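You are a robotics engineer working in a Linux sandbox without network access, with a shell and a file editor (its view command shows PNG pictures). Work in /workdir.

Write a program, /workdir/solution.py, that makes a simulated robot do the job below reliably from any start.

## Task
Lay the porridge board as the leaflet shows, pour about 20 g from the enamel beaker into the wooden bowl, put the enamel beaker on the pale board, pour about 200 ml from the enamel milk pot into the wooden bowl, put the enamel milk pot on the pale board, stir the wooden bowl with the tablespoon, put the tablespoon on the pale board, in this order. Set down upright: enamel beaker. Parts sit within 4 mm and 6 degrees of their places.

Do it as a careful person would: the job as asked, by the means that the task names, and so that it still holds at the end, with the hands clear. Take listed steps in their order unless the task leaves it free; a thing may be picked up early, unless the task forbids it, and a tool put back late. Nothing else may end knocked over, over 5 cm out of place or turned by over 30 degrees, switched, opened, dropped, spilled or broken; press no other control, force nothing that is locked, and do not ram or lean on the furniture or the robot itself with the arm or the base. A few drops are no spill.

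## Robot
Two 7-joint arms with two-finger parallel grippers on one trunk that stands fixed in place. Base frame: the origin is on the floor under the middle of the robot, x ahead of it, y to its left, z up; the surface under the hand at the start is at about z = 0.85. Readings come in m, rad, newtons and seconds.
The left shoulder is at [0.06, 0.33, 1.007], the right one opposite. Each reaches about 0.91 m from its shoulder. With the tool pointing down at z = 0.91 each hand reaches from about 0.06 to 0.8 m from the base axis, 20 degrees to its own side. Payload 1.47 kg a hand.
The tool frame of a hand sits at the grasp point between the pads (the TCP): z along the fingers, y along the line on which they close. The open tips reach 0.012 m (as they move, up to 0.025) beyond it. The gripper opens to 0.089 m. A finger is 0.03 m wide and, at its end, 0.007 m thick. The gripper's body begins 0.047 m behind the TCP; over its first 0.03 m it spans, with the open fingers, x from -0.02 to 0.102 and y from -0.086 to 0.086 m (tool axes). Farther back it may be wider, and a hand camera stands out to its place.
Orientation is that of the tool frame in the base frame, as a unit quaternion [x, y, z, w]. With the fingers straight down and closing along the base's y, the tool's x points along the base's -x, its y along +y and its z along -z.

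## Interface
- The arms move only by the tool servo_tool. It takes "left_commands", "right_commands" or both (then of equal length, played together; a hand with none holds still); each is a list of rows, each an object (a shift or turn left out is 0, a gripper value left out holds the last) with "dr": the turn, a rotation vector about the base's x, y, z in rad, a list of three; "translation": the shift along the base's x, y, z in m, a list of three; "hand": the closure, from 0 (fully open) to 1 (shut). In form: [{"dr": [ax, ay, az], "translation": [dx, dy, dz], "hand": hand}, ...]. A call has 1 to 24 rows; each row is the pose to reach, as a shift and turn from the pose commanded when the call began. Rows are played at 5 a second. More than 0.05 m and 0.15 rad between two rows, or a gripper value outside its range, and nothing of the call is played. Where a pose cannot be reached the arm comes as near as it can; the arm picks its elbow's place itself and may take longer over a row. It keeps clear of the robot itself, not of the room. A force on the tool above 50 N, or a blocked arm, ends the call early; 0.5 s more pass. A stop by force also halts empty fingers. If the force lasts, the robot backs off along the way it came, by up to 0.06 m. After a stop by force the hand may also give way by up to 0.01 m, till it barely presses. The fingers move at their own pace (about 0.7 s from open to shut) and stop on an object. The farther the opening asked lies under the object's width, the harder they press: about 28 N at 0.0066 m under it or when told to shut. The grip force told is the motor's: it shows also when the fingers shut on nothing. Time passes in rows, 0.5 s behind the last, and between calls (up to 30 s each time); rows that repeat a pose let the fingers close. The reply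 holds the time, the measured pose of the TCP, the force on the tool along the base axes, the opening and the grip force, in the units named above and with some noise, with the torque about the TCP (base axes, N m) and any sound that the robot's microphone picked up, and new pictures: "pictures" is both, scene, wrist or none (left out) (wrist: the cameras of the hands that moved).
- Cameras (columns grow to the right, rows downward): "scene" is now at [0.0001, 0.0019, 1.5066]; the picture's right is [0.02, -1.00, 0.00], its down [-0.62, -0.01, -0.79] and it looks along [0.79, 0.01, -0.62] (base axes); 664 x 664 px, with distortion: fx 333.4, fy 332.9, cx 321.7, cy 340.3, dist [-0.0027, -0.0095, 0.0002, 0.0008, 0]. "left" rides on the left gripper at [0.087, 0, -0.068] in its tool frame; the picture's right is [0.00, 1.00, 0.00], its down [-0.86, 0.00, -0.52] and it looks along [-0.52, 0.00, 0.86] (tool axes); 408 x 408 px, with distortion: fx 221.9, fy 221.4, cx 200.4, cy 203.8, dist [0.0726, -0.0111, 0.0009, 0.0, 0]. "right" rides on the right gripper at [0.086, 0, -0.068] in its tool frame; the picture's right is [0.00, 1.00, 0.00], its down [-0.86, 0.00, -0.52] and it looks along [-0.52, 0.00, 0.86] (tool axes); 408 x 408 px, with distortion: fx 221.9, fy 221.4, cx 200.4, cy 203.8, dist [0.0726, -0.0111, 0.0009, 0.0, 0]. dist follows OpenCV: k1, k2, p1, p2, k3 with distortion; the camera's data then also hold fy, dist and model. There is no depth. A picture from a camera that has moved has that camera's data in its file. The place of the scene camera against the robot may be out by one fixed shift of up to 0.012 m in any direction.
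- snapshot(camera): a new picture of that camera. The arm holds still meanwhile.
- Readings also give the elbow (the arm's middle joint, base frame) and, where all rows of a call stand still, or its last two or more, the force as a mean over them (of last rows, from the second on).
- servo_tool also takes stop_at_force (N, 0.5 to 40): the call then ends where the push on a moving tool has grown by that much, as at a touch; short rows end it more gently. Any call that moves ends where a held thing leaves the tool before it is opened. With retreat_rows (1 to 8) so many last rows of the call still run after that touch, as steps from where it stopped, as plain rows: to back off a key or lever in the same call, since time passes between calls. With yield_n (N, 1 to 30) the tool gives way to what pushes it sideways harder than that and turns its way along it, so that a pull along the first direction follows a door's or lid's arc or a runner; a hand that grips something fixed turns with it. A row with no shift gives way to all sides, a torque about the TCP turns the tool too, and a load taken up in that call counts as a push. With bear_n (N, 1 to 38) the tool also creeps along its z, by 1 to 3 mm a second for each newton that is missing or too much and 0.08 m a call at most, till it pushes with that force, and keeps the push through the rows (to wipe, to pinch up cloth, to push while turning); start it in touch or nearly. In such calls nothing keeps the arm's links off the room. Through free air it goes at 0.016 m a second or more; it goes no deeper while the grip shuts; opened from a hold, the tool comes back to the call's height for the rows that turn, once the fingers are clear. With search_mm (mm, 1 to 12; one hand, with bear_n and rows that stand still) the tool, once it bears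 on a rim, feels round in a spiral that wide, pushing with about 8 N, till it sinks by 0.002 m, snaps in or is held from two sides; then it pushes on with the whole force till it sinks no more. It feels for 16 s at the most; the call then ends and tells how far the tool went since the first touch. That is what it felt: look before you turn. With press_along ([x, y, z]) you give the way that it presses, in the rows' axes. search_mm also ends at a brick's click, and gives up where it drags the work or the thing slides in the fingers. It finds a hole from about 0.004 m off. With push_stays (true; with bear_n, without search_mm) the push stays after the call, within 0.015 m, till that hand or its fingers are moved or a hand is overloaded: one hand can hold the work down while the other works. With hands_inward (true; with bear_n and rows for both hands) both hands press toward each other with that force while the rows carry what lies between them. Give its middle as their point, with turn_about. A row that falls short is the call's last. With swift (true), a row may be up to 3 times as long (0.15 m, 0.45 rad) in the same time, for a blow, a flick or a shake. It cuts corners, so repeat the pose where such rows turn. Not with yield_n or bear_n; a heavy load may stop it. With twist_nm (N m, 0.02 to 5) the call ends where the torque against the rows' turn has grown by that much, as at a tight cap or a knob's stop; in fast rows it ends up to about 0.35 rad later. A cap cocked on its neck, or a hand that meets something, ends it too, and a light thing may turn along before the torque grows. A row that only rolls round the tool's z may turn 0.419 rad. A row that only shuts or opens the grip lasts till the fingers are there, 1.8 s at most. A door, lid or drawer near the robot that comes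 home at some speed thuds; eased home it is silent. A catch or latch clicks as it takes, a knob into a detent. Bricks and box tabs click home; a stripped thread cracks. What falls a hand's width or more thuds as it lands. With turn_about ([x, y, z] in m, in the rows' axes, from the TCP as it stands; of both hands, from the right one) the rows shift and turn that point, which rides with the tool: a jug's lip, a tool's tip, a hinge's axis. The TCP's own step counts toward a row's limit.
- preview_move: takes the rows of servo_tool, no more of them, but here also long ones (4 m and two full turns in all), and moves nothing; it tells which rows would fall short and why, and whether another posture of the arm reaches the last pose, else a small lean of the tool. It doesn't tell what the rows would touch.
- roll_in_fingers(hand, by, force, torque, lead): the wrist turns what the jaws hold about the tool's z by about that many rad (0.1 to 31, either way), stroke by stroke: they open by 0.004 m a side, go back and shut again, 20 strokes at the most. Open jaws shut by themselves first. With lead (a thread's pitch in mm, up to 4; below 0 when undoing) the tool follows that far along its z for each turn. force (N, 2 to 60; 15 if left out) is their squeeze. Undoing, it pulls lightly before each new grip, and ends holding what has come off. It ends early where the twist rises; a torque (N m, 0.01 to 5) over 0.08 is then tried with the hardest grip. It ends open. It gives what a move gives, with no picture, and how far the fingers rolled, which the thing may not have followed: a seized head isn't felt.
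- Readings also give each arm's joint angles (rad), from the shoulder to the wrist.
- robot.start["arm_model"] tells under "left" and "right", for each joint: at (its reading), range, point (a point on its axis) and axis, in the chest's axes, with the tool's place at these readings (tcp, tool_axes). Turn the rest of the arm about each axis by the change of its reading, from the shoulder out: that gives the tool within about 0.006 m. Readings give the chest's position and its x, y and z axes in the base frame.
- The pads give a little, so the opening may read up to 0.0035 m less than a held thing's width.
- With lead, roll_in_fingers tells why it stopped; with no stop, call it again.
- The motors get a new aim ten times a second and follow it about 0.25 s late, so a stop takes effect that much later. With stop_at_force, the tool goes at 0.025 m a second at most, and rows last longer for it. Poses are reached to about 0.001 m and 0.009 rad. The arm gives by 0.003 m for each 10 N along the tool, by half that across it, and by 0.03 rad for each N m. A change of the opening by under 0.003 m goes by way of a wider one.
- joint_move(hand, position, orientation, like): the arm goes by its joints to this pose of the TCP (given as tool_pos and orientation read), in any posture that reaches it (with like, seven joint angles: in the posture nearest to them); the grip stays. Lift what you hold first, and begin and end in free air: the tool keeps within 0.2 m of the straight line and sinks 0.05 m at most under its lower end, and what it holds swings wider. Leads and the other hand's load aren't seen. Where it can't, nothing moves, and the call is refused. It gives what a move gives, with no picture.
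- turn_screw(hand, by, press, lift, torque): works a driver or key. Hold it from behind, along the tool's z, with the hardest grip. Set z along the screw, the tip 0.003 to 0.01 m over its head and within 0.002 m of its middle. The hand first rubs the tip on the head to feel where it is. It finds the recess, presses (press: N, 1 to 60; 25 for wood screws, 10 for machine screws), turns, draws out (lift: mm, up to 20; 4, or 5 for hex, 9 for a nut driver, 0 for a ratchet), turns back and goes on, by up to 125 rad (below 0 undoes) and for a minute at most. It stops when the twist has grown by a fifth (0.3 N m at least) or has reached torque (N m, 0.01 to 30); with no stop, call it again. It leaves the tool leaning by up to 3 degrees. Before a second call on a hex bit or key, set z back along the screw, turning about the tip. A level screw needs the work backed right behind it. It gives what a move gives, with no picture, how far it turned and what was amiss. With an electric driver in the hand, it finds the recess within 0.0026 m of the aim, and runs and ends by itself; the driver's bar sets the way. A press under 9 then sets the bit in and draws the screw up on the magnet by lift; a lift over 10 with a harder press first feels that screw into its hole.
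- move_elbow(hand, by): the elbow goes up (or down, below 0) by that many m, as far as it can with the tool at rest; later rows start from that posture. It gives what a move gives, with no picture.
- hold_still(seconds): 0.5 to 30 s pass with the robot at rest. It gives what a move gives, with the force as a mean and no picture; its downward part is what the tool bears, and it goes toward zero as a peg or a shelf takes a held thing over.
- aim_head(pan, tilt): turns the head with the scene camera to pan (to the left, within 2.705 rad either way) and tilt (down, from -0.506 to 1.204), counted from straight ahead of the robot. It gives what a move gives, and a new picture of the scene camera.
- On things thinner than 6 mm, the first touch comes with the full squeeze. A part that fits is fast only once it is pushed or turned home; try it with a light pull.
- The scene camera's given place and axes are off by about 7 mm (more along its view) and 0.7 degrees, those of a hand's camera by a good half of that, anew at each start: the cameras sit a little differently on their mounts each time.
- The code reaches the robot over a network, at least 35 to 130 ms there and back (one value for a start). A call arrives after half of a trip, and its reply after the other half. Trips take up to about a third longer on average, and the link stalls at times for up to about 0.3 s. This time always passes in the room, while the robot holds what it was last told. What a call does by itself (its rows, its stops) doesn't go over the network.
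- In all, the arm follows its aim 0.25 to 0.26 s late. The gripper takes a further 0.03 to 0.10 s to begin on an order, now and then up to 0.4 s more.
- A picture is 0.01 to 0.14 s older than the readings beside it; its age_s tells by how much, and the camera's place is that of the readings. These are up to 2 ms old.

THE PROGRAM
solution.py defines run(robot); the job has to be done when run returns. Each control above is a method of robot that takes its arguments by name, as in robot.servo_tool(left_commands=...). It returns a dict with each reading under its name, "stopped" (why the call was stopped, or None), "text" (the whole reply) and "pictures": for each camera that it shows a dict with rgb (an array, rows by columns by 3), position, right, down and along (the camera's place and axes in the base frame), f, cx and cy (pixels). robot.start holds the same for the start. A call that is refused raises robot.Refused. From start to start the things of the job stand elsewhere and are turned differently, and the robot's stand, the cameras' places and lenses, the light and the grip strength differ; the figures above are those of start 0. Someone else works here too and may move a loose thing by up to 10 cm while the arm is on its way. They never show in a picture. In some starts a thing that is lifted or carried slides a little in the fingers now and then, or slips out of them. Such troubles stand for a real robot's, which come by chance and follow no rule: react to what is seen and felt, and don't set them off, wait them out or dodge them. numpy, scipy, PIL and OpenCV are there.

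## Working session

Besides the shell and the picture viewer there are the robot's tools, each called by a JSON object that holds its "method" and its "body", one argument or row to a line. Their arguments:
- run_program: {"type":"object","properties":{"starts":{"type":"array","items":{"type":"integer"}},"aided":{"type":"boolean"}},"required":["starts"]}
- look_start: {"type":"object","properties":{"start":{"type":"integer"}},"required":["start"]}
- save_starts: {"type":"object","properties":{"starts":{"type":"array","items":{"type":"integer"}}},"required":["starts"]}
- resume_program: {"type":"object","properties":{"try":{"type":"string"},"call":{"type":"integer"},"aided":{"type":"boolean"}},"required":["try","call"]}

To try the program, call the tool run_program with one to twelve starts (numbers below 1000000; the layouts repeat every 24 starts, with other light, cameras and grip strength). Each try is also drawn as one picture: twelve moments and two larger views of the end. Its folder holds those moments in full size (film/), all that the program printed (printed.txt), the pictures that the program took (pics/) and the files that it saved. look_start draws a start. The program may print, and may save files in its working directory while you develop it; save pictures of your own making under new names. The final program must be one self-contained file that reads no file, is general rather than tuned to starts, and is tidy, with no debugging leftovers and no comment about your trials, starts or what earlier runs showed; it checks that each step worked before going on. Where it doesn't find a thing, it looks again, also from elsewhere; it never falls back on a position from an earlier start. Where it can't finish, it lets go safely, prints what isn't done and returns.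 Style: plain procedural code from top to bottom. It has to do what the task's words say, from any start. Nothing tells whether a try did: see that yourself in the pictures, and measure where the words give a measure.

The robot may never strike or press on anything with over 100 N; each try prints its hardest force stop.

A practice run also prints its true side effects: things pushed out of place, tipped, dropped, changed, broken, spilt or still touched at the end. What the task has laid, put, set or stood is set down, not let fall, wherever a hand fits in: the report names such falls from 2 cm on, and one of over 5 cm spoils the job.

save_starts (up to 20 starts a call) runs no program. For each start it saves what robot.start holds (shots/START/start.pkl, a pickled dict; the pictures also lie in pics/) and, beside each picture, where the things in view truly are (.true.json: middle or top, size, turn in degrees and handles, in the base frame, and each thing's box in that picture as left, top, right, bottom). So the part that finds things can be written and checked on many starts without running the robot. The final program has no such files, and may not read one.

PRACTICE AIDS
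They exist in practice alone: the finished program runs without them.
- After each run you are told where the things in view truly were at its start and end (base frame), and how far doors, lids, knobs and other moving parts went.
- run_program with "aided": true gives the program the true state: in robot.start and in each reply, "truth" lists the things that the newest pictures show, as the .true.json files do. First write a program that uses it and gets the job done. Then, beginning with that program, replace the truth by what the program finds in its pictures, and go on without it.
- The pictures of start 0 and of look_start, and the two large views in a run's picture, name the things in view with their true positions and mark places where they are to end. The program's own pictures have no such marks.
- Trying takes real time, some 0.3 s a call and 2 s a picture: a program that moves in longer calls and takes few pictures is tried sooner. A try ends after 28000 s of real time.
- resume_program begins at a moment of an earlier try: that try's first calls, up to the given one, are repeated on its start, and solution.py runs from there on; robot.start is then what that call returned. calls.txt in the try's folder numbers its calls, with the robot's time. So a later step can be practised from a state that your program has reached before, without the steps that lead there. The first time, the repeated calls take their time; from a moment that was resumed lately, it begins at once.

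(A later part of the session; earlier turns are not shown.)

```bash
cd /workdir/dev; cat p7_handle.py p8_steps.py
```

```text
# ---------------------------------------------------------------- taking and setting down

# Opening on the way in and out, and the narrowest and widest opening of a proper hold.
FINGERS = {
    BOWL: (0.035, 0.003, 0.012), POT: (0.035, 0.003, 0.014), BEAKER: (0.085, 0.046, 0.058),
    RASPBERRY: (0.066, 0.041, 0.053), HAZELNUT: (0.066, 0.041, 0.053), SPOON: (0.04, 0.005, 0.019),
}
# How far the full pot sags in the fingers.
SAG = np.radians(5.5)
# Heights at which a thing's lowest point clears the boards, the bowl and the pot.
LEVELS = (0.888, 0.938, 0.975)


def grasps(name):
    """Tool poses in the thing's frame at which it can be held, each with a cost."""
    found = []
    if name == SPOON:
        for yaw, lean, cost in ((0, 30, 0), (0, 15, 0.3), (0, 42, 0.3), (0, 0, 0.8), (180, 0, 1), (180, 20, 1.5)):
            lean = np.radians(lean)
            tip = shift(-0.045, 0, 0.002 + 0.015 * np.sin(lean)) @ pointing(np.radians(yaw), lean)
            found.append((tip @ shift(0, 0, -tip_reach(0.013)), cost))
        return found
    for yaw in degrees(range(0, 360, 15)):
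        if name in JARS:
            leans = (52, 64, 76) if tilt_of(things[name]) > 0.7 else (0, 20, 38, 52)
            found += [(shift(0, 0, 0.036) @ pointing(yaw, np.radians(lean)) @ shift(0, 0, -0.008), abs(lean - 20) / 60)
                      for lean in leans]
        if name == BEAKER:
            found += [(shift(0, 0, 0.062) @ pointing(yaw, np.radians(lean)) @ shift(0, 0, -0.006), abs(lean - 68) / 25)
                      for lean in (45, 58, 68)]
        for side in (np.pi / 2, -np.pi / 2):
            if name == BOWL:
                rim = turn(0, 0, yaw) @ shift(0.0715, 0, 0.049) @ turn(0, np.radians(17.5), 0)
                found += [(rim @ pointing(side, lean) @ shift(0, 0, -0.01), 2 * lean) for lean in degrees(0, 20)]
            if name == POT and abs(np.cos(yaw)) < 0.75:
                rim = turn(0, 0, yaw) @ shift(0.0515, 0, 0.084)
                found += [(rim @ pointing(side, lean) @ shift(0, 0, -0.008), 1.5 * lean + abs(np.cos(yaw)) / 2)
                          for lean in degrees(0, 20)]
    return found


def away(poses):
    """The two tool poses by which the open fingers leave each of the poses, or come to it in reverse."""
    near = poses @ shift(0, 0, -0.035)
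    slope = np.hypot(poses[..., 0, 2], poses[..., 1, 2])
    near[..., 2, 3] += 0.05 * np.maximum(slope - 0.5, 0)
    return np.stack([near, shift(0, 0, 0.03) @ near @ shift(0, 0, -0.01)], -3)


def raised(name, poses, level):
    """The thing's poses lifted, if need be, until its lowest point is at the level."""
    poses = np.array(poses)
    poses[..., 2, 3] += np.maximum(level - moved(poses, skin(name))[..., 2].min(-1), 0)
    return poses


def carrying(name, start, goals, levels):
    """Ways (as poses of the thing) from a start up to a level, across, and down to each goal; and their costs."""
    poses, costs = goals
    ways = [np.stack([np.broadcast_to(raised(name, start, level), poses.shape), raised(name, poses, level), poses], 1)
            for level in levels]
    swing = np.linalg.norm(turn_between(start, poses), axis=1)
    return np.concatenate(ways), np.concatenate([costs + 0.25 * swing + 4 * (level - levels[0]) for level in levels])


def turned(places, costs, step=30):
    """Goals that are each of the places turned all round, with the places' costs."""
    yaws = np.array([turn(0, 0, yaw) for yaw in degrees(range(0, 360, step))])
    return (np.array(places)[:, None] @ yaws).reshape(-1, 4, 4), np.repeat(costs, len(yaws))


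def plan_grasp(hand, name, routes):
    """The best grasp after which the arm can follow one of routes(grip): its tool pose and cost, or None."""
    width, heads = FINGERS[name][0], []
    for grasp, cost in grasps(name):
        pose = things[name] @ grasp
        head = np.r_[away(pose)[::-1], [pose, shift(0.02 * UP) @ pose]]
        room = clearance(head[None], width, name, None, np.zeros(4, bool)).min()
        if room > 0.003 and stretch(hand, head).max() < 0.64:
            heads.append((head, np.linalg.inv(grasp), cost + 30 * max(0.02 - room, 0)))
    ways, costs, grips = [], [], []
    for head, grip, cost in heads:
        poses, route_costs = routes(grip)
        ways.append(np.concatenate([np.broadcast_to(head, (len(poses), 4, 4, 4)), poses @ np.linalg.inv(grip)], 1))
        costs.append(cost + route_costs + 0.15 * np.linalg.norm(turn_between(pointing(bearing(hand, head[0, :3, 3])), head[0])))
        grips.append(np.broadcast_to(grip, (len(poses), 4, 4)))
    if not ways:
        return None
    ways, costs, grips = map(np.concatenate, (ways, costs, grips))
    best = choose(hand, ways, costs, width, name, grips, range(3, ways.shape[1]))
    return best and (ways[best[0], 2], best[1])


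def holding():
    return state["held"] is not None and FINGERS[state["held"]][1] < read(state["hand"], "width") < FINGERS[state["held"]][2]


def note_looks():
    """Remember the edges in a band round the outline of the thing that has just been gripped."""
    hand, name = state["hand"], state["held"]
    picture, pose = take_picture(hand), tool(hand) @ state["grip"]
    view, mask = lens(picture) @ pose, open_view(picture, name, pose)
    points, normals, _ = contours(view, name)
    seen = points @ view[:, :3].T + view[:, 3]
    seen = (seen + np.pad(normals, ((0, 0), (0, 1))) * seen[:, 2:] * np.linspace(-6, 6, 7)[:, None, None]).reshape(-1, 3)
    points = np.linalg.solve(view[:, :3], (seen - view[:, 3]).T).T
    points = points[mask.ravel()[gather(mask, pixels(view, points))] > 0]
    state["looks"] = points, grain_at(picture, pixels(view, points[None]))[0]


def held_fit(picture):
    """How the held thing sits in the fingers: as it did, unless the picture clearly shows that it has slid."""
    pose, (points, grain) = tool(state["hand"]), state["looks"]
    pads = shift(0, 0, 0.02 if state["held"] == SPOON else 0.008)
    angles, drops = np.mgrid[-24:25:1.5, 0:0.0201:0.00125].reshape(2, -1)
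    grips = np.array([shift(drop * pose[2, :3] * (-1, 0, -1)) @ pads @ turn(0, np.radians(angle), 0) @ np.linalg.inv(pads)
                      for angle, drop in zip(angles, drops)]) @ state["grip"]
    now = grain_at(picture, pixels(lens(picture) @ pose, moved(grips, points)))
    scores = (now * grain).sum((1, 2)) / np.sqrt((now * now).sum((1, 2)) * (grain * grain).sum() + 1e-9)
    scores -= 0.002 * np.abs(angles) + 2 * drops
    best, still = np.argmax(scores), scores[(np.abs(angles) < 2) & (drops < 0.002)].max()
    debug("hold", state["held"], "best %.1f %.4f %.2f still %.2f" % (angles[best], drops[best], scores[best], still))
    return grips[best] if scores[best] > max(still + 0.07, 0.4) else state["grip"]


def check_hold():
    """Look at the held thing and note how it sits in the fingers; return the picture."""
    hand, name = state["hand"], state["held"]
    if not holding():
        raise Slipped(f"the {name} is not in the fingers")
    picture = take_picture(hand)
    state["grip"] = held_fit(picture)
    things[name] = tool(hand) @ state["grip"]
    debug("   width %.4f" % read(hand, "width"), versus(name))
    return picture


def carry(poses, step=0.03, swing=0.12):
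    """Lead the held thing through the poses."""
    hand, name = state["hand"], state["held"]
    arrived = move(hand, np.asarray(poses) @ np.linalg.inv(state["grip"]), step, swing)
    things[name] = tool(hand) @ state["grip"]
    if not arrived:
        raise Slipped(f"the {name} could not be carried all the way")


def release():
    """Open the fingers and take the hand clear."""
    hand, name = state["hand"], state["held"]
    things[name] = tool(hand) @ state["grip"]
    set_fingers(hand, FINGERS[name][0])
    state["held"] = None
    way = away(tool(hand))
    move(hand, [*way, shift(0.03 * UP) @ way[1]], 0.02)


def grasp(hand, name, pose, picture):
    """Look once more from close by, then close the fingers at the pose and lift; tell whether that worked."""
    before = things[name]
    if not move(hand, away(pose)[1:], width=FINGERS[name][0]):
        return False
    close_up = take_picture(hand)
    after = None if missing(name, close_up, 0.55) else find(name, [picture, close_up], guess=before)
    if after is None:
        return False
    things[name] = after
    change = turn_between(before, after)
    if apart(before, after) > 0.015 or np.linalg.norm(change) > 0.3:
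        return False
    pose = shift(middle(name, after)) @ turn(change) @ shift(-middle(name, before)) @ pose
    near = away(pose)[0]
    move(hand, [near], 0.02)
    move(hand, [near])
    state.update(hand=hand, held=name, grip=np.linalg.inv(pose) @ after)
    if move(hand, [pose], 0.006, stop_at_force=5) and FINGERS[name][1] < set_fingers(hand, 0) < FINGERS[name][2]:
        state["grip"] = np.linalg.inv(pose) @ after
        debug("grasped", name, read(hand, "width"), (tool(hand) - pose)[:3, 3], versus(name))
        carry([shift(0.015 * UP) @ after], 0.01)
        check_hold()
        return True
    release()
    things[name] = after
    return False


def take(name, routes, hands=HANDS):
    """Take a thing so that one of routes(grip) can follow, first bringing it within better reach if need be."""
    for _ in range(8):
        for hand in HANDS:
            rest(hand)
        keep_track()
        for ways, candidates in ((routes, hands), (relay_routes(name), HANDS)):
            plans = {hand: plan_grasp(hand, name, ways) for hand in candidates}
            plans = {hand: plan for hand, plan in plans.items() if plan}
            if plans:
                break
        else:
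            raise Trouble(f"neither hand can get at the {name}")
        hand = min(plans, key=lambda each: plans[each][1])
        for _ in range(3):
            picture = search(name, hand)
            plan = picture["camera"] == hand and plan_grasp(hand, name, ways)
            if not plan:
                rest(picture["camera"])
                plan = plan_grasp(hand, name, ways)
            if not plan or grasp(hand, name, plan[0], picture):
                break
        if state["held"] and ways is routes:
            return
        if state["held"] and not set_down(lambda: relay_goals(name)):
            raise Trouble(f"there is no room to set the {name} down")
    raise Trouble(f"the {name} could not be taken")


def relay_goals(name):
    """Free places on the table in front, where both hands reach well."""
    places, costs = [], []
    for x in (0.3, 0.36, 0.42):
        for y in np.arange(-0.25, 0.4, 0.07):
            points = np.r_[ring(0.1 if name in (SPOON, BOWL, POT) else 0.05, 0, 16), [(0, 0, 0)]] + (x, y, TABLE + 0.01)
            if gap_to_tall(points, name).min() > 0.02 and gap_to_flat(points).min() > 0.009:
                places.append(shift(x, y, TABLE))
                costs.append(8 * np.hypot(x - 0.38, y - 0.15))
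    poses, costs = turned(np.reshape(places, (-1, 4, 4))[np.argsort(costs)[:6]], np.sort(costs)[:6])
    if name == SPOON:
        costs = costs + 2 * (1 - poses[:, :2, 0] @ (0.8, -0.6))
    return poses, costs


def relay_routes(name):
    goals = relay_goals(name)
    return lambda grip: carrying(name, things[name], goals, LEVELS[2:])


def set_down(goals):
    """Carry the held thing to one of goals(), set it down there and let go; tell whether one was in reach."""
    hand, name = state["hand"], state["held"]
    for _ in range(4):
        keep_track()
        poses, costs = carrying(name, things[name], goals(), LEVELS)
        ways = poses @ np.linalg.inv(state["grip"])
        ways = np.concatenate([ways, away(ways[:, -1])], 1)
        best = choose(hand, ways, costs, FINGERS[name][0], name, state["grip"], range(3), travel=[1], least=0.002)
        if not best:
            return False
        *way, goal = poses[best[0]]
        carry([*way, shift(0.02 * UP) @ goal])
        picture = check_hold()
        if name in RECESS and support(name, goal[None, :3, 3])[0] > TABLE:
            board = things[BOARD]
            if missing(BOARD, picture, 0.7):
                continue
            things[BOARD] = fit({BOARD: board}, [picture], {BOARD: (0.001, 0.001, 1e-6, 1e-6, 1e-6, 0.005)})[0][BOARD]
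            goal = things[BOARD] @ np.linalg.inv(board) @ goal
        lower(goal)
        release()
        return True
    return False


def lower(goal):
    """Bring the held thing down on the goal until it bears on something."""
    hand, name = state["hand"], state["held"]
    above = shift((0.014 if name in JARS else 0.012) * UP) @ goal
    carry([above], 0.01, 0.06)
    carry([above], 0.01, 0.06)
    move(hand, [shift(-0.035 * UP) @ tool(hand)], 0.0025, stop_at_force=4)
    height = (tool(hand) @ state["grip"])[2, 3] - goal[2, 3]
    debug("lowered", name, "%.4f" % height, (tool(hand) @ state["grip"] - goal)[:2, 3], state["reading"]["stopped"] is not None)
    if name in JARS and height > 0.005 and goal[2, 3] > TABLE:
        call("servo_tool", **{f"{hand}_commands": [{}] * 5}, bear_n=8, search_mm=4, press_along=(-UP).tolist())
        debug("felt", state["reading"]["text"][:400], (tool(hand) @ state["grip"] - goal)[:3, 3])


# ---------------------------------------------------------------- the job


def put(name, goals, in_place):
    """Set a thing, held or not, on one of goals(), until a look shows that it is in its place."""
    for _ in range(6):
        try:
            if state["held"] is None:
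                take(name, lambda grip: carrying(name, things[name], goals(), LEVELS[2:]))
            hand = state["hand"]
            if not set_down(goals) and not set_down(lambda: relay_goals(name)):
                raise Trouble(f"there is no room to set the {name} down")
        except Slipped as trouble:
            recover(trouble)
            continue
        if in_place(name, hand):
            return
    raise Trouble(f"the {name} would not come to its place")


def recover(trouble):
    """Get the hand free after a slip or a blocked move, setting down whatever it still holds."""
    debug("recover", trouble)
    hand, name = state["hand"], state["held"]
    if name and FINGERS[name][1] < read(hand, "width") < FINGERS[name][2]:
        try:
            check_hold()
            if set_down(lambda: relay_goals(name)):
                return
        except Slipped:
            pass
        if FINGERS[name][1] < read(hand, "width") < FINGERS[name][2]:
            move(hand, [shift(-0.25 * UP) @ tool(hand)], 0.004, stop_at_force=4)
    if state["held"]:
        release()
        things[name] = upright(name, things[name])
        rest(search(name, hand)["camera"])


def recess(name):
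    return turned([things[BOARD] @ shift(RECESS[name])], [0.0], 15 if name in JARS else 30)


def in_recess(name, hand):
    """Look from two sides whether a part sits level in the middle of its recess."""
    first = search(name, hand)
    point = middle(name, things[name])
    second = look(first["camera"], point, 0.25, bearing(first["camera"], point) - 1.0 * SIDE[first["camera"]], 50)
    free = {BOARD: freedom(BOARD), name: (0.005, 0.005, 0.002, 0.05, 0.05, 1e-6)}
    things.update(fit({BOARD: things[BOARD], name: things[name]}, [first, second] if second else [first], free)[0])
    off = (np.linalg.inv(things[BOARD]) @ things[name])[:3, 3] - RECESS[name]
    debug("in recess?", name, off, np.degrees(tilt_of(things[name])), versus(name))
    return np.linalg.norm(off) < 0.003 and tilt_of(things[name]) < np.radians(4.5)


def lay(name):
    put(name, lambda: recess(name), in_recess)


def pale_places(name):
    """Places on the pale board, cheapest where they leave most room for the other tools."""
    board = things[PALE] @ turn(0, 0, 0 if things[PALE][0, 1] > 0 else np.pi) @ shift(0, 0, SLAB[PALE][2])
    best = {BEAKER: (0.0, 0.04), POT: (0.1, 0.005), SPOON: (0.05, -0.04)}[name]
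    spots = np.array([(x, y) for x in np.arange(-0.13, 0.135, 0.01) for y in np.arange(-0.055, 0.06, 0.01)])
    costs = (10 if name == SPOON else 60) * np.linalg.norm(np.c_[np.abs(spots[:, 0]), spots[:, 1]] - best, axis=1)
    costs += 2.0 * (spots[:, 0] < 0) * (name == POT)
    poses, costs = turned([board @ shift(*spot, 0) for spot in spots], costs, 15 if name == SPOON else 30)
    points = moved(poses, skin(name))
    foot = points[:, skin(name)[:, 2] < 0.01]
    edge = (np.array(SLAB[PALE][:2]) / 2 - np.abs(moved(np.linalg.inv(board), foot)[..., :2])).min((1, 2))
    room = gap_to_tall(points, name).min(1)
    costs = costs + 60 * np.maximum(0.014 - edge, 0) + 60 * np.maximum(0.025 - room, 0)
    order = np.flatnonzero((edge > 0.002) & (room > 0.006))
    order = order[np.argsort(costs[order])]
    order = np.r_[order[:60], order[60:600:7], order[600::37]]
    return poses[order], costs[order]


def on_pale_board(name, hand):
    search(name, hand)
    local = np.linalg.inv(things[PALE]) @ things[name]
    debug("on pale?", name, local[:3, 3], versus(name))
    return (np.abs(local[:2, 3]) < np.array(SLAB[PALE][:2]) / 2 - 0.015).all() and tilt_of(local) < 0.1


def put_away(name):
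    put(name, lambda: pale_places(name), on_pale_board)


def pouring(name, grip, headings, tilts):
    """Poses (headings x tilts) of a vessel that tips into the bowl toward each heading."""
    tool_axes = np.linalg.inv(grip)
    toward = -tool_axes[:2, 3] if name == POT else tool_axes[:2, 2]
    lip = turn(0, 0, np.arctan2(toward[1], toward[0])) @ shift(WALL[name][-1][0], 0, WALL[name][-1][1])
    angles, aheads, heights = np.transpose(LIP_PATH[name])
    tipped = [shift(np.interp(tilt, angles, aheads), 0, np.interp(tilt, angles, heights)) @ turn(0, np.radians(tilt), 0)
              for tilt in tilts]
    poses = tipped @ np.linalg.inv(lip)
    poses[:, 2, 3] += np.maximum(0.107 - moved(poses @ tool_axes, [CAMERA])[:, 0, 2], 0)
    return np.array([standing(*things[BOWL][:3, 3], heading) for heading in headings])[:, None] @ poses


def stirring(headings, slopes):
    """Poses of the spoon above the bowl and with its tip on the bowl's floor, for each heading and slope."""
    poses = np.array([standing(*things[BOWL][:3, 3], heading) @ shift(0, 0, 0.0125) @ turn(0, slope, 0) @ shift(-0.099, 0, -0.014)
                      for heading in headings for slope in slopes])
    return np.stack([shift(0.075 * UP) @ poses, poses], 1)


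def use_routes(name, grip):
    """Ways of a tool from where it is to its work at the bowl, and their costs."""
    headings = degrees(range(0, 360, 15))
    if name == SPOON:
        work = stirring(headings, degrees(62, 52))
    else:
        work = pouring(name, grip, headings, [point[0] for point in LIP_PATH[name]])
    start = raised(name, things[name], LEVELS[2])
    over = raised(name, work[:, 0], LEVELS[2])
    costs = 0.25 * np.linalg.norm(turn_between(start, over), axis=1)
    return np.concatenate([np.broadcast_to(start, (len(work), 1, 4, 4)), over[:, None], work], 1), costs


def bring_to_bowl(name):
    """Take a tool and hold it over the bowl; return the heading that its work is planned for."""
    for _ in range(4):
        try:
            take(name, lambda grip: use_routes(name, grip), ["left"])
            keep_track()
            poses, costs = use_routes(name, state["grip"])
            best = choose(state["hand"], poses @ np.linalg.inv(state["grip"]), costs, float(read(state["hand"], "width")),
                          name, state["grip"], range(poses.shape[1]), least=0.002)
            if not best:
                raise Slipped(f"the {name} sits badly in the fingers")
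            carry(poses[best[0], :3], 0.025, 0.1)
            return poses[best[0], 2:]
        except Slipped as trouble:
            recover(trouble)
    raise Trouble(f"the {name} could not be brought to the bowl")


def use(name):
    work = bring_to_bowl(name)
    carry(work[1:]); check_hold()
    carry(work[::-1][1:])


LIP_PATH = {
    BEAKER: ((0, -0.01, 0.17), (60, -0.01, 0.122), (90, -0.012, 0.086), (112, -0.005, 0.086)),
    POT: ((0, -0.03, 0.175), (45, 0.015, 0.145), (70, 0.025, 0.11), (88, 0.025, 0.085)),
}
STEPS = [(f"lay the {name} on the porridge board", lay, name) for name in RECESS] + [
    ("pour 20 g from the enamel beaker", use, BEAKER), ("put the enamel beaker on the pale board", put_away, BEAKER),
    ("pour 200 ml from the enamel milk pot", use, POT), ("put the enamel milk pot on the pale board", put_away, POT),
    ("stir the wooden bowl", use, SPOON), ("put the tablespoon on the pale board", put_away, SPOON)]


def run(robot):
    state.update(robot=robot, reading=robot.start, arms=robot.start["arm_model"], chest=shift(robot.start["chest position"]),
                 errors={camera: np.zeros(6) for camera in (*HANDS, "scene")}, hand="left", held=None,
                 surroundings=[])
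    done = 0
    try:
        survey()
        debug_all()
        for text, step, name in STEPS:
            debug("STEP", text)
            step(name)
            done += 1
    except (Trouble, robot.Refused) as trouble:
        print(f"Stopped: {trouble}.")
        recover(trouble)
    for hand in HANDS:
        rest(hand)
    for text, _, _ in STEPS[done:]:
        print(f"Not done: {text}.")
```

```bash
cd /workdir/dev; cat dbg.py mock.py off.py; cat /tmp/mk.sh
```

```text
import pickle, time, sys, copy, traceback
np.set_printoptions(precision=4, suppress=True, linewidth=170)
PICS = []; T0 = time.time(); CALLS = [0]; TAG = [""]; SAVES = {}; LOG = []; TRUTH = {}
def debug(*a):
    if a and a[0] == "STEP": TAG[0] = a[1]; checkpoint()
    print("[%d %.0f|%.0f]" % (CALLS[0], state["reading"].get("time", 0), time.time() - T0), *a)
def checkpoint():
    SAVES[CALLS[0]] = copy.deepcopy(({k: v for k, v in state.items() if k not in ("robot", "reading")}, dict(things)))
def true_pose(t):
    n = t["name"]; yaw = np.radians(t["yaw"])
    if n == PALE: return standing(*t.get("top", t.get("centre"))[:2], TABLE, yaw)
    c = np.array(t["centre"]); T = standing(c[0], c[1], c[2] - t["size"][2] / 2, yaw)
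    return T @ shift(-0.02, 0, 0) if n == POT else T
_call = call
def call(control, **arguments):
    CALLS[0] += 1
    r = _call(control, **arguments)
    LOG.append((CALLS[0], control, {k: v for k, v in r.items() if k not in ("pictures", "text", "truth", "arm_model")}))
    if r.get("stopped"): debug("   stopped:", control, r["stopped"])
    return r
def take_picture(camera):
    CALLS[0] += 1
    r = state["robot"].snapshot(camera=camera)
    if not PICS: print(list(r.keys()))
    raw = r["pictures"][camera]
    p = dict(raw); p.update(cam=camera, tag="%d %s" % (CALLS[0], sys._getframe(1).f_code.co_name), call=CALLS[0], truth=r.get("truth"), tool={h: tool(h) for h in HANDS},
        width={h: float(read(h, "width")) for h in HANDS}, joints={h: read(h, "joint angles") for h in HANDS}, time=state["reading"]["time"],
        things=dict(things), errors=dict(state["errors"]), held=state["held"], hand=state["hand"], grip=state.get("grip"), surroundings=state["surroundings"])
    p["rgb"] = cv2.imencode(".png", raw["rgb"])[1]
    PICS.append(p); checkpoint()
    for t in p["truth"] or ():
        if t["name"] in NAMES and "centre" in t: TRUTH[t["name"]] = t
    debug("   picture", len(PICS) - 1, camera, p["tag"])
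    return develop(raw, camera)
def versus(name, pose=None):
    if name not in TRUTH: return ""
    t = TRUTH[name]; pose = things[name] if pose is None else pose
    c = moved(pose, [{POT: (0.02, 0, 0.05), SPOON: (0, 0, 0.0095), BOARD: (0, 0, 0.008), PALE: (0, 0, 0.0055)}.get(name, (0, 0, t["size"][2] / 2))])[0]
    return "| err mm %s yaw %.0f/%.0f tilt %.1f/%.0f" % (np.round(1000 * (c - t["centre"]), 1), np.degrees(yaw_of(pose)), t["yaw"], np.degrees(tilt_of(pose)), t["tilt"])
def debug_all():
    for n in things: debug("   ", n, things[n][:3, 3], versus(n))
def debug_hold(name, pose, old, fitted, score, picture):
    was = pose @ old
    debug("hold", name, "score %.2f" % score, "width %.4f" % read(state["hand"], "width"), "moved mm", np.round(1000 * (middle(name, fitted) - middle(name, was)), 1),
          "deg", np.round(np.degrees(turn_between(was, fitted)), 1), versus(name, fitted))
def setup(robot):
    arms = robot.start.get("arm_model") or pickle.load(open("/workdir/shots/0/start.pkl", "rb"))["arm_model"]
    state.update(robot=robot, reading=robot.start, arms=arms, chest=shift(robot.start["chest position"]))
def restore(robot, run, number):
    saves = pickle.load(open(f"/workdir/runs/{run}/saves.pkl", "rb"))
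    s, t = saves[max(k for k in saves if k <= number)]
    state.update(s); things.clear(); things.update(t); state.update(robot=robot, reading=robot.start); CALLS[0] = number
def dump():
    pickle.dump((LOG, PICS), open("log.pkl", "wb")); pickle.dump(SAVES, open("saves.pkl", "wb"))
SIGNS = []
def debug_signs(signs): SIGNS[:] = signs
_run = run
def main(robot): _run(robot)
def run(robot):
    try: main(robot)
    except Exception: traceback.print_exc(file=sys.stdout)
    finally: dump(); print("wall", time.time() - T0, "cpu", time.process_time())

def debug_fit(*a): pass
# kinematic stand-in: perception replaced by the truth
exec(open('/workdir/dev/off.py').read())
import json,glob
VERB=False; LAST=[]
class Refused(Exception): pass
class Mock:
    Refused=Refused
    def __init__(s,k):
        s.start=pickle.load(open(f'/workdir/shots/{k}/start.pkl','rb')); s.q={h:np.array(s.start[h+'_joint angles']) for h in HANDS}; s.w={h:OPEN for h in HANDS}; s.t=0
    def reply(s):
        r={'stopped':None,'time':s.t,'text':''}
        for h in HANDS:
            T=chain(h,s.q[h][None])[0][0]; r[h+'_tool_pos']=T[:3,3]; r[h+'_orientation']=Rotation.from_matrix(T[:3,:3]).as_quat(); r[h+'_joint angles']=s.q[h]; r[h+'_width']=s.w[h]; r[h+'_mean force']=np.zeros(3)
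        return r
    def servo_tool(s,**k):
        for h in HANDS:
            if h+'_commands' in k:
                T=chain(h,s.q[h][None])[0][0]; P=[]
                for row in k[h+'_commands']:
                    p=turn(row.get('dr',[0,0,0]))@T; p[:3,3]=T[:3,3]+row.get('translation',[0,0,0]); P.append(p)
                    if 'hand' in row: s.w[h]=OPEN*(1-row['hand']) if row['hand']<1 else np.mean(FINGERS[state['held']][1:])
                if k.get('stop_at_force')==4:
                    n=state['held']; z=(T@state['grip'])[:3,3]; P=[shift(0,0,support(n,z[None])[0]-z[2])@T]
                s.q[h]=follow(h,s.q[h],np.array([P]))[0][0,-1]; s.t+=0.2*len(P)+0.5
        return s.reply()
    def joint_move(s,hand,like,**k): s.q[hand]=np.array(like); s.t+=3; return s.reply()
    def hold_still(s,seconds): s.t+=seconds; return s.reply()
def truth_of(k):
    d=json.load(open(glob.glob(f'/workdir/shots/{k}/pics/*scene.true.json')[0])); d=d if isinstance(d,list) else d['things']
    T={}
    for t in d:
        if t['name'] in NAMES:
            T[t['name']]=true_pose(t)
            if t['name'] in JARS and t.get('tilt',0)>45:
                T[t['name']]=shift(*t['centre'])@turn(0,0,np.radians(LY[k]))@turn(0,np.pi/2,0)@shift(0,0,-0.026)
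    if PALE not in T: T[PALE]=standing(0.722,0.335,TABLE,-np.pi/2)
    return T
LY={5:-90,8:180}
def survey():
    for h in HANDS: rest(h)
    things.clear(); things.update(TRUE); note_surroundings()
def keep_track(): pass
def take_picture(c): return {'camera':c}
def missing(*a): return False
def find(name,pictures,area=None,guess=None,**k): return things[name]
def check_hold(): things[state['held']]=tool(state['hand'])@state['grip']
def fit(poses,*a,**k): return poses,1
def debug(*a):
    if VERB: print('[%.0f|%.1f]'%(state['reading']['time'],time.time()-T0),*a)
    if a[0]=='chose' and a[2]: LAST[:]=(f"{a[1][0]}{float(a[3].split()[1]):.1f}/{float(a[3].split()[3])*1000:.0f}",)
    if a[0]=='grasped': OUT.append('G'+LAST[0])
    if a[0]=='lowered': OUT.append('P'+LAST[0])
    if a[0]=='STEP': OUT.append('|')
    if a[0]=='recover' or a[0]=='move ended' and not 0.02<a[3]<0.024: OUT.append(str(a[:4]))
    if a[0]=='on pale?': OUT.append('(%.0f,%.0f)'%tuple(1000*a[2][:2]))
def trial(k,change=None):
    global TRUE,OUT
    TRUE=truth_of(k); OUT=[]; t=time.time()
    if change: change(TRUE)
    r=Mock(k); state['surroundings']=[]; run(r); print(k,'sim %.0f cpu %.0f'%(r.t,time.time()-t),*OUT,flush=True)
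if __name__=='__main__':
    VERB=len(sys.argv)>2
    for k in eval(sys.argv[1]): trial(k)
import sys,time; sys.path.insert(0,'/workdir/dev')
for f in ('p1_head','p2_motion','p3_plan','p4_see','p5_find','p6_look','p7_handle','p8_steps','dbg'):
    try: exec(compile(open(f'/workdir/dev/{f}.py').read(),f+'.py','exec'))
    except FileNotFoundError: pass
from data import *
from sheet import sheet
NAMES=(BOARD,PALE,BOWL,POT,RASPBERRY,HAZELNUT,BEAKER,SPOON)
class R0: start=pickle.load(open('/workdir/shots/0/start.pkl','rb'))
setup(R0)
def reset(): state['errors']={c:np.zeros(6) for c in ('left','right','scene')}; things.clear(); state['surroundings']=[]
reset()
def dev(p):
    r=dict(R0.start)
    for h in HANDS:
        r[h+'_tool_pos']=p['tool'][h][:3,3]; r[h+'_orientation']=Rotation.from_matrix(p['tool'][h][:3,:3]).as_quat(); r[h+'_width']=p['width'][h]; r[h+'_joint angles']=p['joints'][h] if 'joints' in p else np.array([0,-2.,0,0.5,0,0,0])
    state['reading']=r; q=develop(p,p['cam']); q['id']=p.get('id'); q['tag']=p['tag']; return q
def truth(p): return {t['name']:true_pose(t) for t in p['truth'] if t['name'] in NAMES}
def load(run): return pickle.load(open(f'/workdir/runs/{run}/log.pkl','rb'))[1]
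def show(pic,poses,k=2,mask=None):
    im=np.clip(pic['rgb'],0,255).astype(np.uint8)
    if mask is not None: im=np.where(mask[...,None]>0,im,im//2+np.uint8([0,0,90]))
    im=cv2.resize(im,None,fx=k,fy=k,interpolation=cv2.INTER_CUBIC)
    for n,T in poses.items():
        v=lens(pic)@T
        if v[2,3]<0.02: continue
        for s in SHAPES[n]:
            for u,w in (pixels(v,outline(v,s,3)[0])+0.5)*k-0.5: cv2.circle(im,(int(round(u)),int(round(w))),0 if k>2 else 1,(0,255,0),-1)
    return im
def calibrate_true(pics,T):
    poses={n:T[n] for n in (BOARD,PALE) if n in T}
    old=dict(things); things.update(T)
    r=fit(poses,pics,{n:(1e-6,)*6 for n in poses},(.028,.02,.012,.006,.003,.003),sorted({p['camera'] for p in pics}))
    things.clear(); things.update(old); return r[1]
def tones_of(pic):
    logs=np.log(np.maximum(pic['rgb'],0)+8)
    tones = cv2.transform(logs, np.array([[1, -1, 0], [0, 1, -1], [1 / 3, 1 / 3, 1 / 3]]))
    samples = tones[::4, ::4].reshape(-1, 3)
    samples = samples[samples[:, 2] >= min(np.log(60), np.median(samples[:, 2]))]
    grey = np.zeros(3)
    for spread in (0.12, 0.08, 0.05, 0.05):
        weights = np.exp(-0.5 * ((samples[:, :2] - grey[:2]) ** 2).sum(1) / spread ** 2) + 1e-9
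        grey = weights @ samples / weights.sum()
    return tones-grey
_load=load
def load(run):
    P=_load(run)
    for p in P:
        if p['rgb'].ndim<3: p['rgb']=cv2.imdecode(p['rgb'],1)
        for h in HANDS:
            if isinstance(p['tool'][h],tuple):
                a,b=p['tool'][h]; T=np.eye(4); T[:3,3]=a; T[:3,:3]=b if np.ndim(b)==2 else (b.as_matrix() if hasattr(b,'as_matrix') else Rotation.from_quat(b).as_matrix()); p['tool'][h]=T
    return P

def recall(p):
    things.clear(); things.update(p['things']); state.update(errors=dict(p['errors']),held=p['held'],hand=p['hand'],grip=p['grip'],surroundings=p['surroundings']); return dev(p)
cd /workdir; export OMP_NUM_THREADS=1 OPENBLAS_NUM_THREADS=1; (python3 dev/mock.py "range(0,24,2)" > /tmp/a.txt 2>&1 &  python3 dev/mock.py "range(1,24,2)" > /tmp/b.txt 2>&1; wait); cat /tmp/a.txt /tmp/b.txt | grep -v "Not done"
```

```bash
cd /workdir/dev; for f in e4 e5 e6 e7 e8; do echo "#### $f"; cat $f.py; done; ls -la ../runs/*/log.pkl; cat /tmp/g1.py
```

```text
#### e4
def run(robot):
    setup(robot)
    try: go()
    finally: dump()
def raised(T,z):
    T=T.copy(); T[2,3]=z; return T
def grasps(name):
    out=[]
    for a in degrees(np.arange(0,360,15)):
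        if name==BEAKER:
            for l in (50,60,70): out.append((things[name]@shift(0,0,0.062)@pointing(a,np.radians(l))@shift(0,0,-0.006),abs(l-60)/30))
        if name==POT and 0.9<abs((a+np.pi)%(2*np.pi)-np.pi)<2.3:
            for s in (1,-1):
                for l in (0,20): out.append((things[name]@turn(0,0,a)@shift(0.0515,0,0.084)@pointing(s*np.pi/2,np.radians(l))@shift(0,0,-0.008),l/40))
    return out
def lip_frame(name,grip):
    t=np.linalg.inv(grip); d=-t[:2,3] if name==POT else t[:2,2]
    r,h=WALL[name][-1]
    return turn(0,0,np.arctan2(d[1],d[0]))@shift(r,0,h)
def pour_pose(name,grip,phi,tilt):
    t=np.degrees(tilt)
    if name==POT: back=np.interp(t,[0,45,75],[0.05,0.035,0.025]); up=np.interp(t,[0,25,45,75],[0.185,0.16,0.115,0.09])
    else: back=np.interp(t,[0,60,130],[0.02,0.015,0.0]); up=np.interp(t,[0,60,100,130],[0.175,0.125,0.105,0.12])
    lip=standing(*things[BOWL][:3,3],phi)@shift(-back,0,up)@turn(0,tilt,0)
    return lip@np.linalg.inv(grip@lip_frame(name,grip))
def take(hand,name,tails,width):
    ways=[];costs=[];grips=[];opts=[]
    for g,c in grasps(name):
        grip=np.linalg.inv(g)@things[name]
        for tail,tc,o in tails(grip):
            ways.append([g@shift(0,0,-0.08) if name==POT else shift(0,0,0.04)@g@shift(0,0,-0.04),g,shift(0,0,0.02)@g]+tail); costs.append(c+tc); grips.append(grip); opts.append(o)
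    r=choose(hand,ways,costs,width,name,np.array(grips),range(2,len(ways[0])))
    if r is None: return None
    k=r[0]; w=ways[k]; print('grasp',w[1][:3,3],w[1][:3,2],w[1][:3,0],opts[k])
    was=things[name]; move(hand,w[:1],width=width); a=tool(hand)
    for i in range(3): call('servo_tool',**{hand+'_commands':[{}]}); print('settle',(tool(hand)-a)[:3,3]*1000,(tool(hand)-w[0])[:3,3]*1000)
    see_truth(hand,name+' pre')
    if apart(was,things[name])>0.003:
        debug('moved',name,things[name][:3,3]); return take(hand,name,tails,width)
    move(hand,w[1:2],step=0.02,stop_at_force=6)
    debug('closed',set_fingers(hand,0),read(hand,'grip_force'))
    move(hand,w[2:3],step=0.02); print(see_truth(hand,name+' lifted').get(name))
    return w,grips[k],opts[k]
def relay(name,width):
    def tails(grip):
        back=np.linalg.inv(grip)
        for dy in degrees(np.arange(-120,121,30)):
            for x,y in ((0.36,-0.05),(0.33,0.05),(0.33,0.15)):
                end=standing(x,y,TABLE,yaw_of(things[name])+dy)
                yield [raised(things[name],0.975)@back,raised(end,0.975)@back,end@back],0.2*abs(dy)-2*y,None
    w,grip,_=take('right',name,tails,width)
    move('right',w[3:5]+[shift(0,0,0.012)@w[5]],step=0.025,swing=0.1); print(see_truth('right',name+' over').get(name))
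    move('right',[shift(0,0,-0.01)@w[5]],step=0.003,stop_at_force=4); debug('down',tool('right')[:3,3]-w[5][:3,3],read('right','wrist_force'))
    set_fingers('right',width); move('right',[tool('right')@shift(0,0,-0.08)]); rest('right'); print(see_truth().get(name))
def pour(name,width,tilts,key):
    def tails(grip):
        for phi in degrees(np.arange(0,360,20)):
            yield [raised(things[name],0.945)@np.linalg.inv(grip)]+[pour_pose(name,grip,phi,t) for t in degrees(key)],0,phi
    r=take('left',name,tails,width)
    if r is None:
        relay(name,width); r=take('left',name,tails,width)
    w,grip,phi=r; h='left'
    move(h,w[3:5],step=0.025,swing=0.1); debug('full',weigh(h,30),read(h,'ft_torque'),read(h,'width')); keep('scene','before')
    last=0
    for t in tilts:
        move(h,[pour_pose(name,grip,phi,np.radians(u)) for u in np.linspace(last,t,2+int(abs(t-last)/15))[1:]],swing=0.05 if t-last>10 else 0.02); last=t
        g=weigh(h,6 if name==BEAKER else 3); debug(t,round(g,1),read(h,'width'),state['reading'].get('sound'),see_truth(h,f'{name} {t}').get(name))
    keep('scene','tilted')
    move(h,[pour_pose(name,grip,phi,np.radians(u)) for u in np.linspace(last,0,8)[1:]],swing=0.08); debug('after',weigh(h,30)); keep(h,'after')
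    ways=[];costs=[];back=np.linalg.inv(grip); now=tool(h)@grip
    for dy in degrees(np.arange(-180,181,20)):
        for u in (-0.1,0.1):
            end=standing(*moved(things[PALE],[(u,0,0.011)])[0],yaw_of(now)+dy)
            ways.append([raised(end,0.945)@back,end@back]); costs.append(0.2*abs(dy))
    k,c=choose(h,ways,costs,width,name,grip,(0,1)); w=ways[k]
    move(h,[w[0],shift(0,0,0.012)@w[1]],step=0.025,swing=0.1)
    move(h,[shift(0,0,-0.01)@w[1]],step=0.003,stop_at_force=4); debug('down',tool(h)[:3,3]-w[1][:3,3],read(h,'wrist_force'))
    set_fingers(h,width); move(h,[shift(0,0,0.04)@tool(h)@shift(0,0,-0.04) if name==BEAKER else tool(h)@shift(0,0,-0.06)]); rest(h); print(see_truth().get(name))
def go():
    see_truth(); note_surroundings()
    pour(BEAKER,0.085,(70,80,88,94,100,105,110,115,120,125,130),(0,45,90,130))
    pour(POT,0.035,(35,44,48,52,56,60,64,68,71),(0,25,50,80))
#### e5
def run(robot):
    setup(robot)
    try: go()
    finally: dump()
def go():
    h='left'
    things[BOWL]=standing(0.522,0.1,0.857); phi=4.18879
    grip=np.linalg.inv(shift(0,0,0.062)@pointing(0,np.radians(60))@shift(0,0,-0.006))
    def at(t):
        back=np.interp(t,[0,60,130],[0.02,0.015,0.0]); up=np.interp(t,[0,60,100,130],[0.175,0.125,0.105,0.12])
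        return standing(*things[BOWL][:3,3],phi)@shift(-back,0,up)@turn(0,np.radians(t),0)@np.linalg.inv(grip@shift(0.0275,0,0.085))
    debug('full',weigh(h,90)); keep(h,'full')
    move(h,[at(t) for t in (30,60,90)],swing=0.08); move(h,[at(96),at(102)],swing=0.03); keep(h,'102')
    axis=(at(102)@grip)[:3,2]
    for k,(amp,n) in enumerate([(4,3),(6,3),(8,3),(8,3),(10,3),(10,3),(10,3),(12,3),(12,3),(12,3),(14,3),(14,3)]):
        rows=[{'translation':(axis*amp*1e-3*s).tolist()} for s in [-1,1]*n]+[{}]
        call('servo_tool',left_commands=rows); debug(amp,n,round(weigh(h,15),1)); keep(h,f'{k} amp {amp}')
    move(h,[at(115),at(130)],swing=0.05); debug('empty',weigh(h,90)); keep(h,'empty')
#### e6
def run(robot):
    setup(robot)
    try: go()
    finally: dump()
def go():
    h='left'
    grip=np.linalg.inv(shift(0,0,0.062)@pointing(0,np.radians(60))@shift(0,0,-0.006))
    state['surroundings']=[block(np.eye(4),(2,2,0),(3,3,1))]
    def at(x,y,z,phi,t):
        return standing(x,y,z,phi)@turn(0,np.radians(t),0)@np.linalg.inv(grip@shift(0.0275,0,0.085))
    spots=[(0.37,y) for y in np.arange(-0.14,0.45,0.07)]+[(0.29,y) for y in np.arange(-0.14,0.45,0.07)[::-1]]
    phi=np.radians(265)
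    debug('full',weigh(h,WEIGH)); keep(h,'full')
    move(h,[at(*spots[0],1.05,phi,0)],step=0.02,swing=0.08)
    move(h,[at(*spots[0],0.95,phi,60),at(*spots[0],0.89,phi,90)],step=0.02,swing=0.08); move(h,[at(*spots[0],0.88,phi,102)],swing=0.03); keep(h,'102')
    axis=(at(*spots[0],0.88,phi,102)@grip)[:3,2]
    for k,s in enumerate(spots):
        if k: move(h,[at(*s,0.88,phi,102)],step=0.008)
        amp,n=SHAKES[min(k,len(SHAKES)-1)]
        rows=[{'translation':(axis*amp*1e-3*q).tolist()} for q in [-1,1]*n]+[{},{}]
        call('servo_tool',left_commands=rows); keep(h,f'{k} amp {amp}x{n}')
    last=(0.32,-0.22)
    move(h,[at(*last,0.88,phi,102)],step=0.008); move(h,[at(*last,0.91,phi,130)],swing=0.05); debug('empty',weigh(h,WEIGH)); keep(h,'empty')
    move(h,[at(0.36,0.3,1.2,phi,30)]); 
    call('aim_head',pan=0.2,tilt=1.1); keep('scene','table')
    move(h,[at(0.55,0.6,1.2,phi,10)])
    for y in (-0.18,-0.04,0.1,0.24,0.38):
        T=shift(0.33,y-0.03,0.93)@pointing(np.pi/2,np.radians(31)); move('right',[shift(0,0,0.05)@T,T]); keep('right',f'count {y}')
WEIGH=240
SHAKES=[(10,3),(12,3),(12,3),(13,2),(14,2),(14,2),(14,2),(15,2),(15,2),(15,2),(16,2)]
#### e7
def run(robot):
    setup(robot)
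    try: go()
    finally: dump()
def go():
    h='left'
    grip=np.linalg.inv(shift(0,0,0.062)@pointing(0,np.radians(60))@shift(0,0,-0.006))
    phi=np.radians(255)
    def at(x,y,z,t):
        return standing(x,y,z,phi)@turn(0,np.radians(t),0)@np.linalg.inv(grip@shift(0.0275,0,0.085))
    first=(0.36,-0.16)
    spots=[(0.37,y) for y in np.arange(-0.04,0.4,0.07)]+[(0.285,y) for y in np.arange(-0.04,0.4,0.07)[::-1]]
    move(h,[at(*first,1.05,0)],step=0.02,swing=0.08)
    move(h,[at(*first,0.96,60),at(*first,0.9,90)],step=0.02,swing=0.08); move(h,[at(*first,0.895,TILT)],swing=0.03); keep(h,'tilt')
    axis=(at(*first,0.88,TILT)@grip)[:3,2]
    def shake(amp,n,tag):
        rows=[{'translation':(axis*amp*1e-3*q).tolist()} for q in [-1,1]*n]+[{},{}]
        call('servo_tool',left_commands=rows); p=keep(h,f'{tag} amp {amp}x{n}')
        g=cv2.GaussianBlur(p['rgb'],(0,0),1).astype(float); v,u=np.mgrid[:408,:408]; r=np.hypot(u-202,v-272)
        ref=np.percentile(g[...,2][r<60],90); area=((g[...,2]<0.3*ref)&(r<68)).sum(); debug(tag,amp,n,area); return area
    for k in range(25):
        if shake(16 if k else 12,3,f'a{k}')<4600: break
    for k,s in enumerate(spots):
        move(h,[at(*s,0.89,TILT)],step=0.01)
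        if shake(16,2,f'b{k}')<500: break
    move(h,[at(0.22,0.0,0.89,TILT)],step=0.01)
    move(h,[at(0.22,0.0,0.915,130)],swing=0.05); call('hold_still',seconds=2); keep(h,'empty')
    move(h,[at(0.36,0.3,1.2,30),at(0.55,0.6,1.2,10)])
    for y in (-0.04,0.1,0.24,0.36):
        T=shift(0.3,y-0.03,0.95)@pointing(np.pi/2,np.radians(31)); move('right',[shift(0,0,0.05)@T,T]); keep('right',f'count {y}')
TILT=103
#### e8
def run(robot):
    setup(robot); print('wall start',time.time()%10000)
    try: go()
    finally: dump(); print('wall end',time.time()%10000)
def view_pose(point,yaw,lean,distance):
    T=pointing(yaw,lean); d=T[:3,:3]@np.array([-0.36,0,0.93])
    T[:3,3]=point-distance*d-T[:3,:3]@np.array([0.087,0,-0.068]); return T
def look_from(hand,point,yaws,leans,distance,tag):
    ways=[];costs=[]
    for i,yw in enumerate(yaws):
        for j,l in enumerate(leans):
            T=view_pose(point,yw,l,distance); ways.append([T]); costs.append(0.5*i+0.5*j)
    r=choose(hand,ways,costs,OPEN,least=0.02)
    if r is None: return
    move(hand,ways[r[0]],width=OPEN); keep(hand,tag)
def go():
    for h in HANDS: rest(h)
    call('aim_head',pan=0.0,tilt=0.8); print(see_truth('scene','overview')); note_surroundings()
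    r=call('hold_still',seconds=30); print(r['left_mean force'],r['right_mean force'])
    for h in HANDS:
        s=SIDE[h]; c=things[BOARD][:3,3]
        for yaw,lean,d in ((-0.9*s,25,0.3),(-1.8*s,40,0.27),(0,45,0.33)):
            look_from(h,c,yaw+degrees(0,15,-15,30,-30),degrees(lean,lean+10,lean-10),d,'board')
        for n in ((BOWL,RASPBERRY,HAZELNUT,PALE,BEAKER) if h=='left' else (BEAKER,POT,SPOON)):
            c=things[n][:3,3]+[0,0,0.03]; b=np.arctan2(c[1]-0.33*s,c[0]-0.06)
            look_from(h,c,b+degrees(0,20,-20,40,-40),degrees(30,40,50,60),0.25,n)
        rest(h)
-rw-r--r-- 1 agent agent 20586903 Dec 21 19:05 ../runs/004_start0/log.pkl
-rw-r--r-- 1 agent agent  2832543 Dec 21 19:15 ../runs/005_start0/log.pkl
-rw-r--r-- 1 agent agent 23799340 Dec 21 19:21 ../runs/006_start0/log.pkl
-rw-r--r-- 1 agent agent  2329143 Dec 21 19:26 ../runs/007_start0/log.pkl
-rw-r--r-- 1 agent agent 22320881 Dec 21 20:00 ../runs/008_start0/log.pkl
-rw-r--r-- 1 agent agent  7530403 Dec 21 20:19 ../runs/009_start0/log.pkl
-rw-r--r-- 1 agent agent       18 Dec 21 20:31 ../runs/010_start0/log.pkl
-rw-r--r-- 1 agent agent 14330274 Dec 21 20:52 ../runs/011_start0/log.pkl
-rw-r--r-- 1 agent agent 22511551 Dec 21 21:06 ../runs/012_start0/log.pkl
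-rw-r--r-- 1 agent agent  8354149 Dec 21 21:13 ../runs/013_start1/log.pkl
-rw-r--r-- 1 agent agent  1324885 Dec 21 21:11 ../runs/013_start16/log.pkl
-rw-r--r-- 1 agent agent  8354969 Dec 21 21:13 ../runs/013_start5/log.pkl
-rw-r--r-- 1 agent agent  8354865 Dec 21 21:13 ../runs/013_start8/log.pkl
-rw-r--r-- 1 agent agent 26853509 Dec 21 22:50 ../runs/014_start0/log.pkl
-rw-r--r-- 1 agent agent 34680615 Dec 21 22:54 ../runs/014_start1/log.pkl
-rw-r--r-- 1 agent agent 29020465 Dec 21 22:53 ../runs/014_start23/log.pkl
-rw-r--r-- 1 agent agent 16467976 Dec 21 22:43 ../runs/014_start5/log.pkl
exec(open('/workdir/dev/off.py').read())
def debug(*a): pass
OFF={POT:(0.02,0,0.05),SPOON:(0,0,0.0095),BOWL:(0,0,0.0315),BEAKER:(0,0,0.0425),RASPBERRY:(0,0,.026),HAZELNUT:(0,0,.026)}
def truth_in(p,n):
    t=[t for t in p['truth'] or () if t['name']==n]; return t[0] if t else None
for run in eval(sys.argv[1]):
    P=load(run)
    for i in range(14,len(P)-1):
        a,b=P[i],P[i+1]
        if 'grasp' not in b['tag']: continue
        qa=recall(a); qb=recall(b); T=b['tool'][b['cam']]
        n=min((n for n in NAMES[2:]),key=lambda n:np.linalg.norm(middle(n,things[n])-moved(T,[(0,0,0.09)])[0]))
        t=truth_in(b,n); t0=truth_in(a,n)
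        if not t: print(run,i,n,'no truth'); continue
        e=lambda X:'%s/%4.1f'%(np.round(1000*(moved(X,[OFF[n]])[0]-t['centre'])@T[:3,:3],1),np.degrees(tilt_of(X)))
        before=find(n,[qa],guess=things[n],least=0); mask=open_view(qb,n,before)
        flat=(0.002,0.002,1e-6,1e-6,1e-6,0.02 if n==SPOON else 1e-6)
        r,ag=fit({n:before},[qb],{n:flat},(0.003,0.002),pivots={n:np.linalg.inv(before)@shift(middle(n,before))}); after=r[n]
        out=''
        for d in (0.006,0.012,0.025):
            v=[]
            for s in ring(d,0,4):
                X=shift(s)@before; r,a2=fit({n:X},[qb],{n:flat},(0.003,0.002),pivots={n:np.linalg.inv(X)@shift(middle(n,X))})
                if apart(r[n],after)>0.003: v.append((likeness(n,r[n],qb,mask)[0][0],a2))
            out+=' '+str(np.round(np.max(v,0),2) if v else '-')
        print(run[4:],i,n[:10],'tilt %d'%t['tilt'],'MOVED' if t0 and np.linalg.norm(np.subtract(t['centre'],t0['centre']))>0.003 else '',e(before),e(after),'like %.2f %.2f agreed %.2f'%(*np.ravel(likeness(n,after,qb,mask)),ag),out)
```

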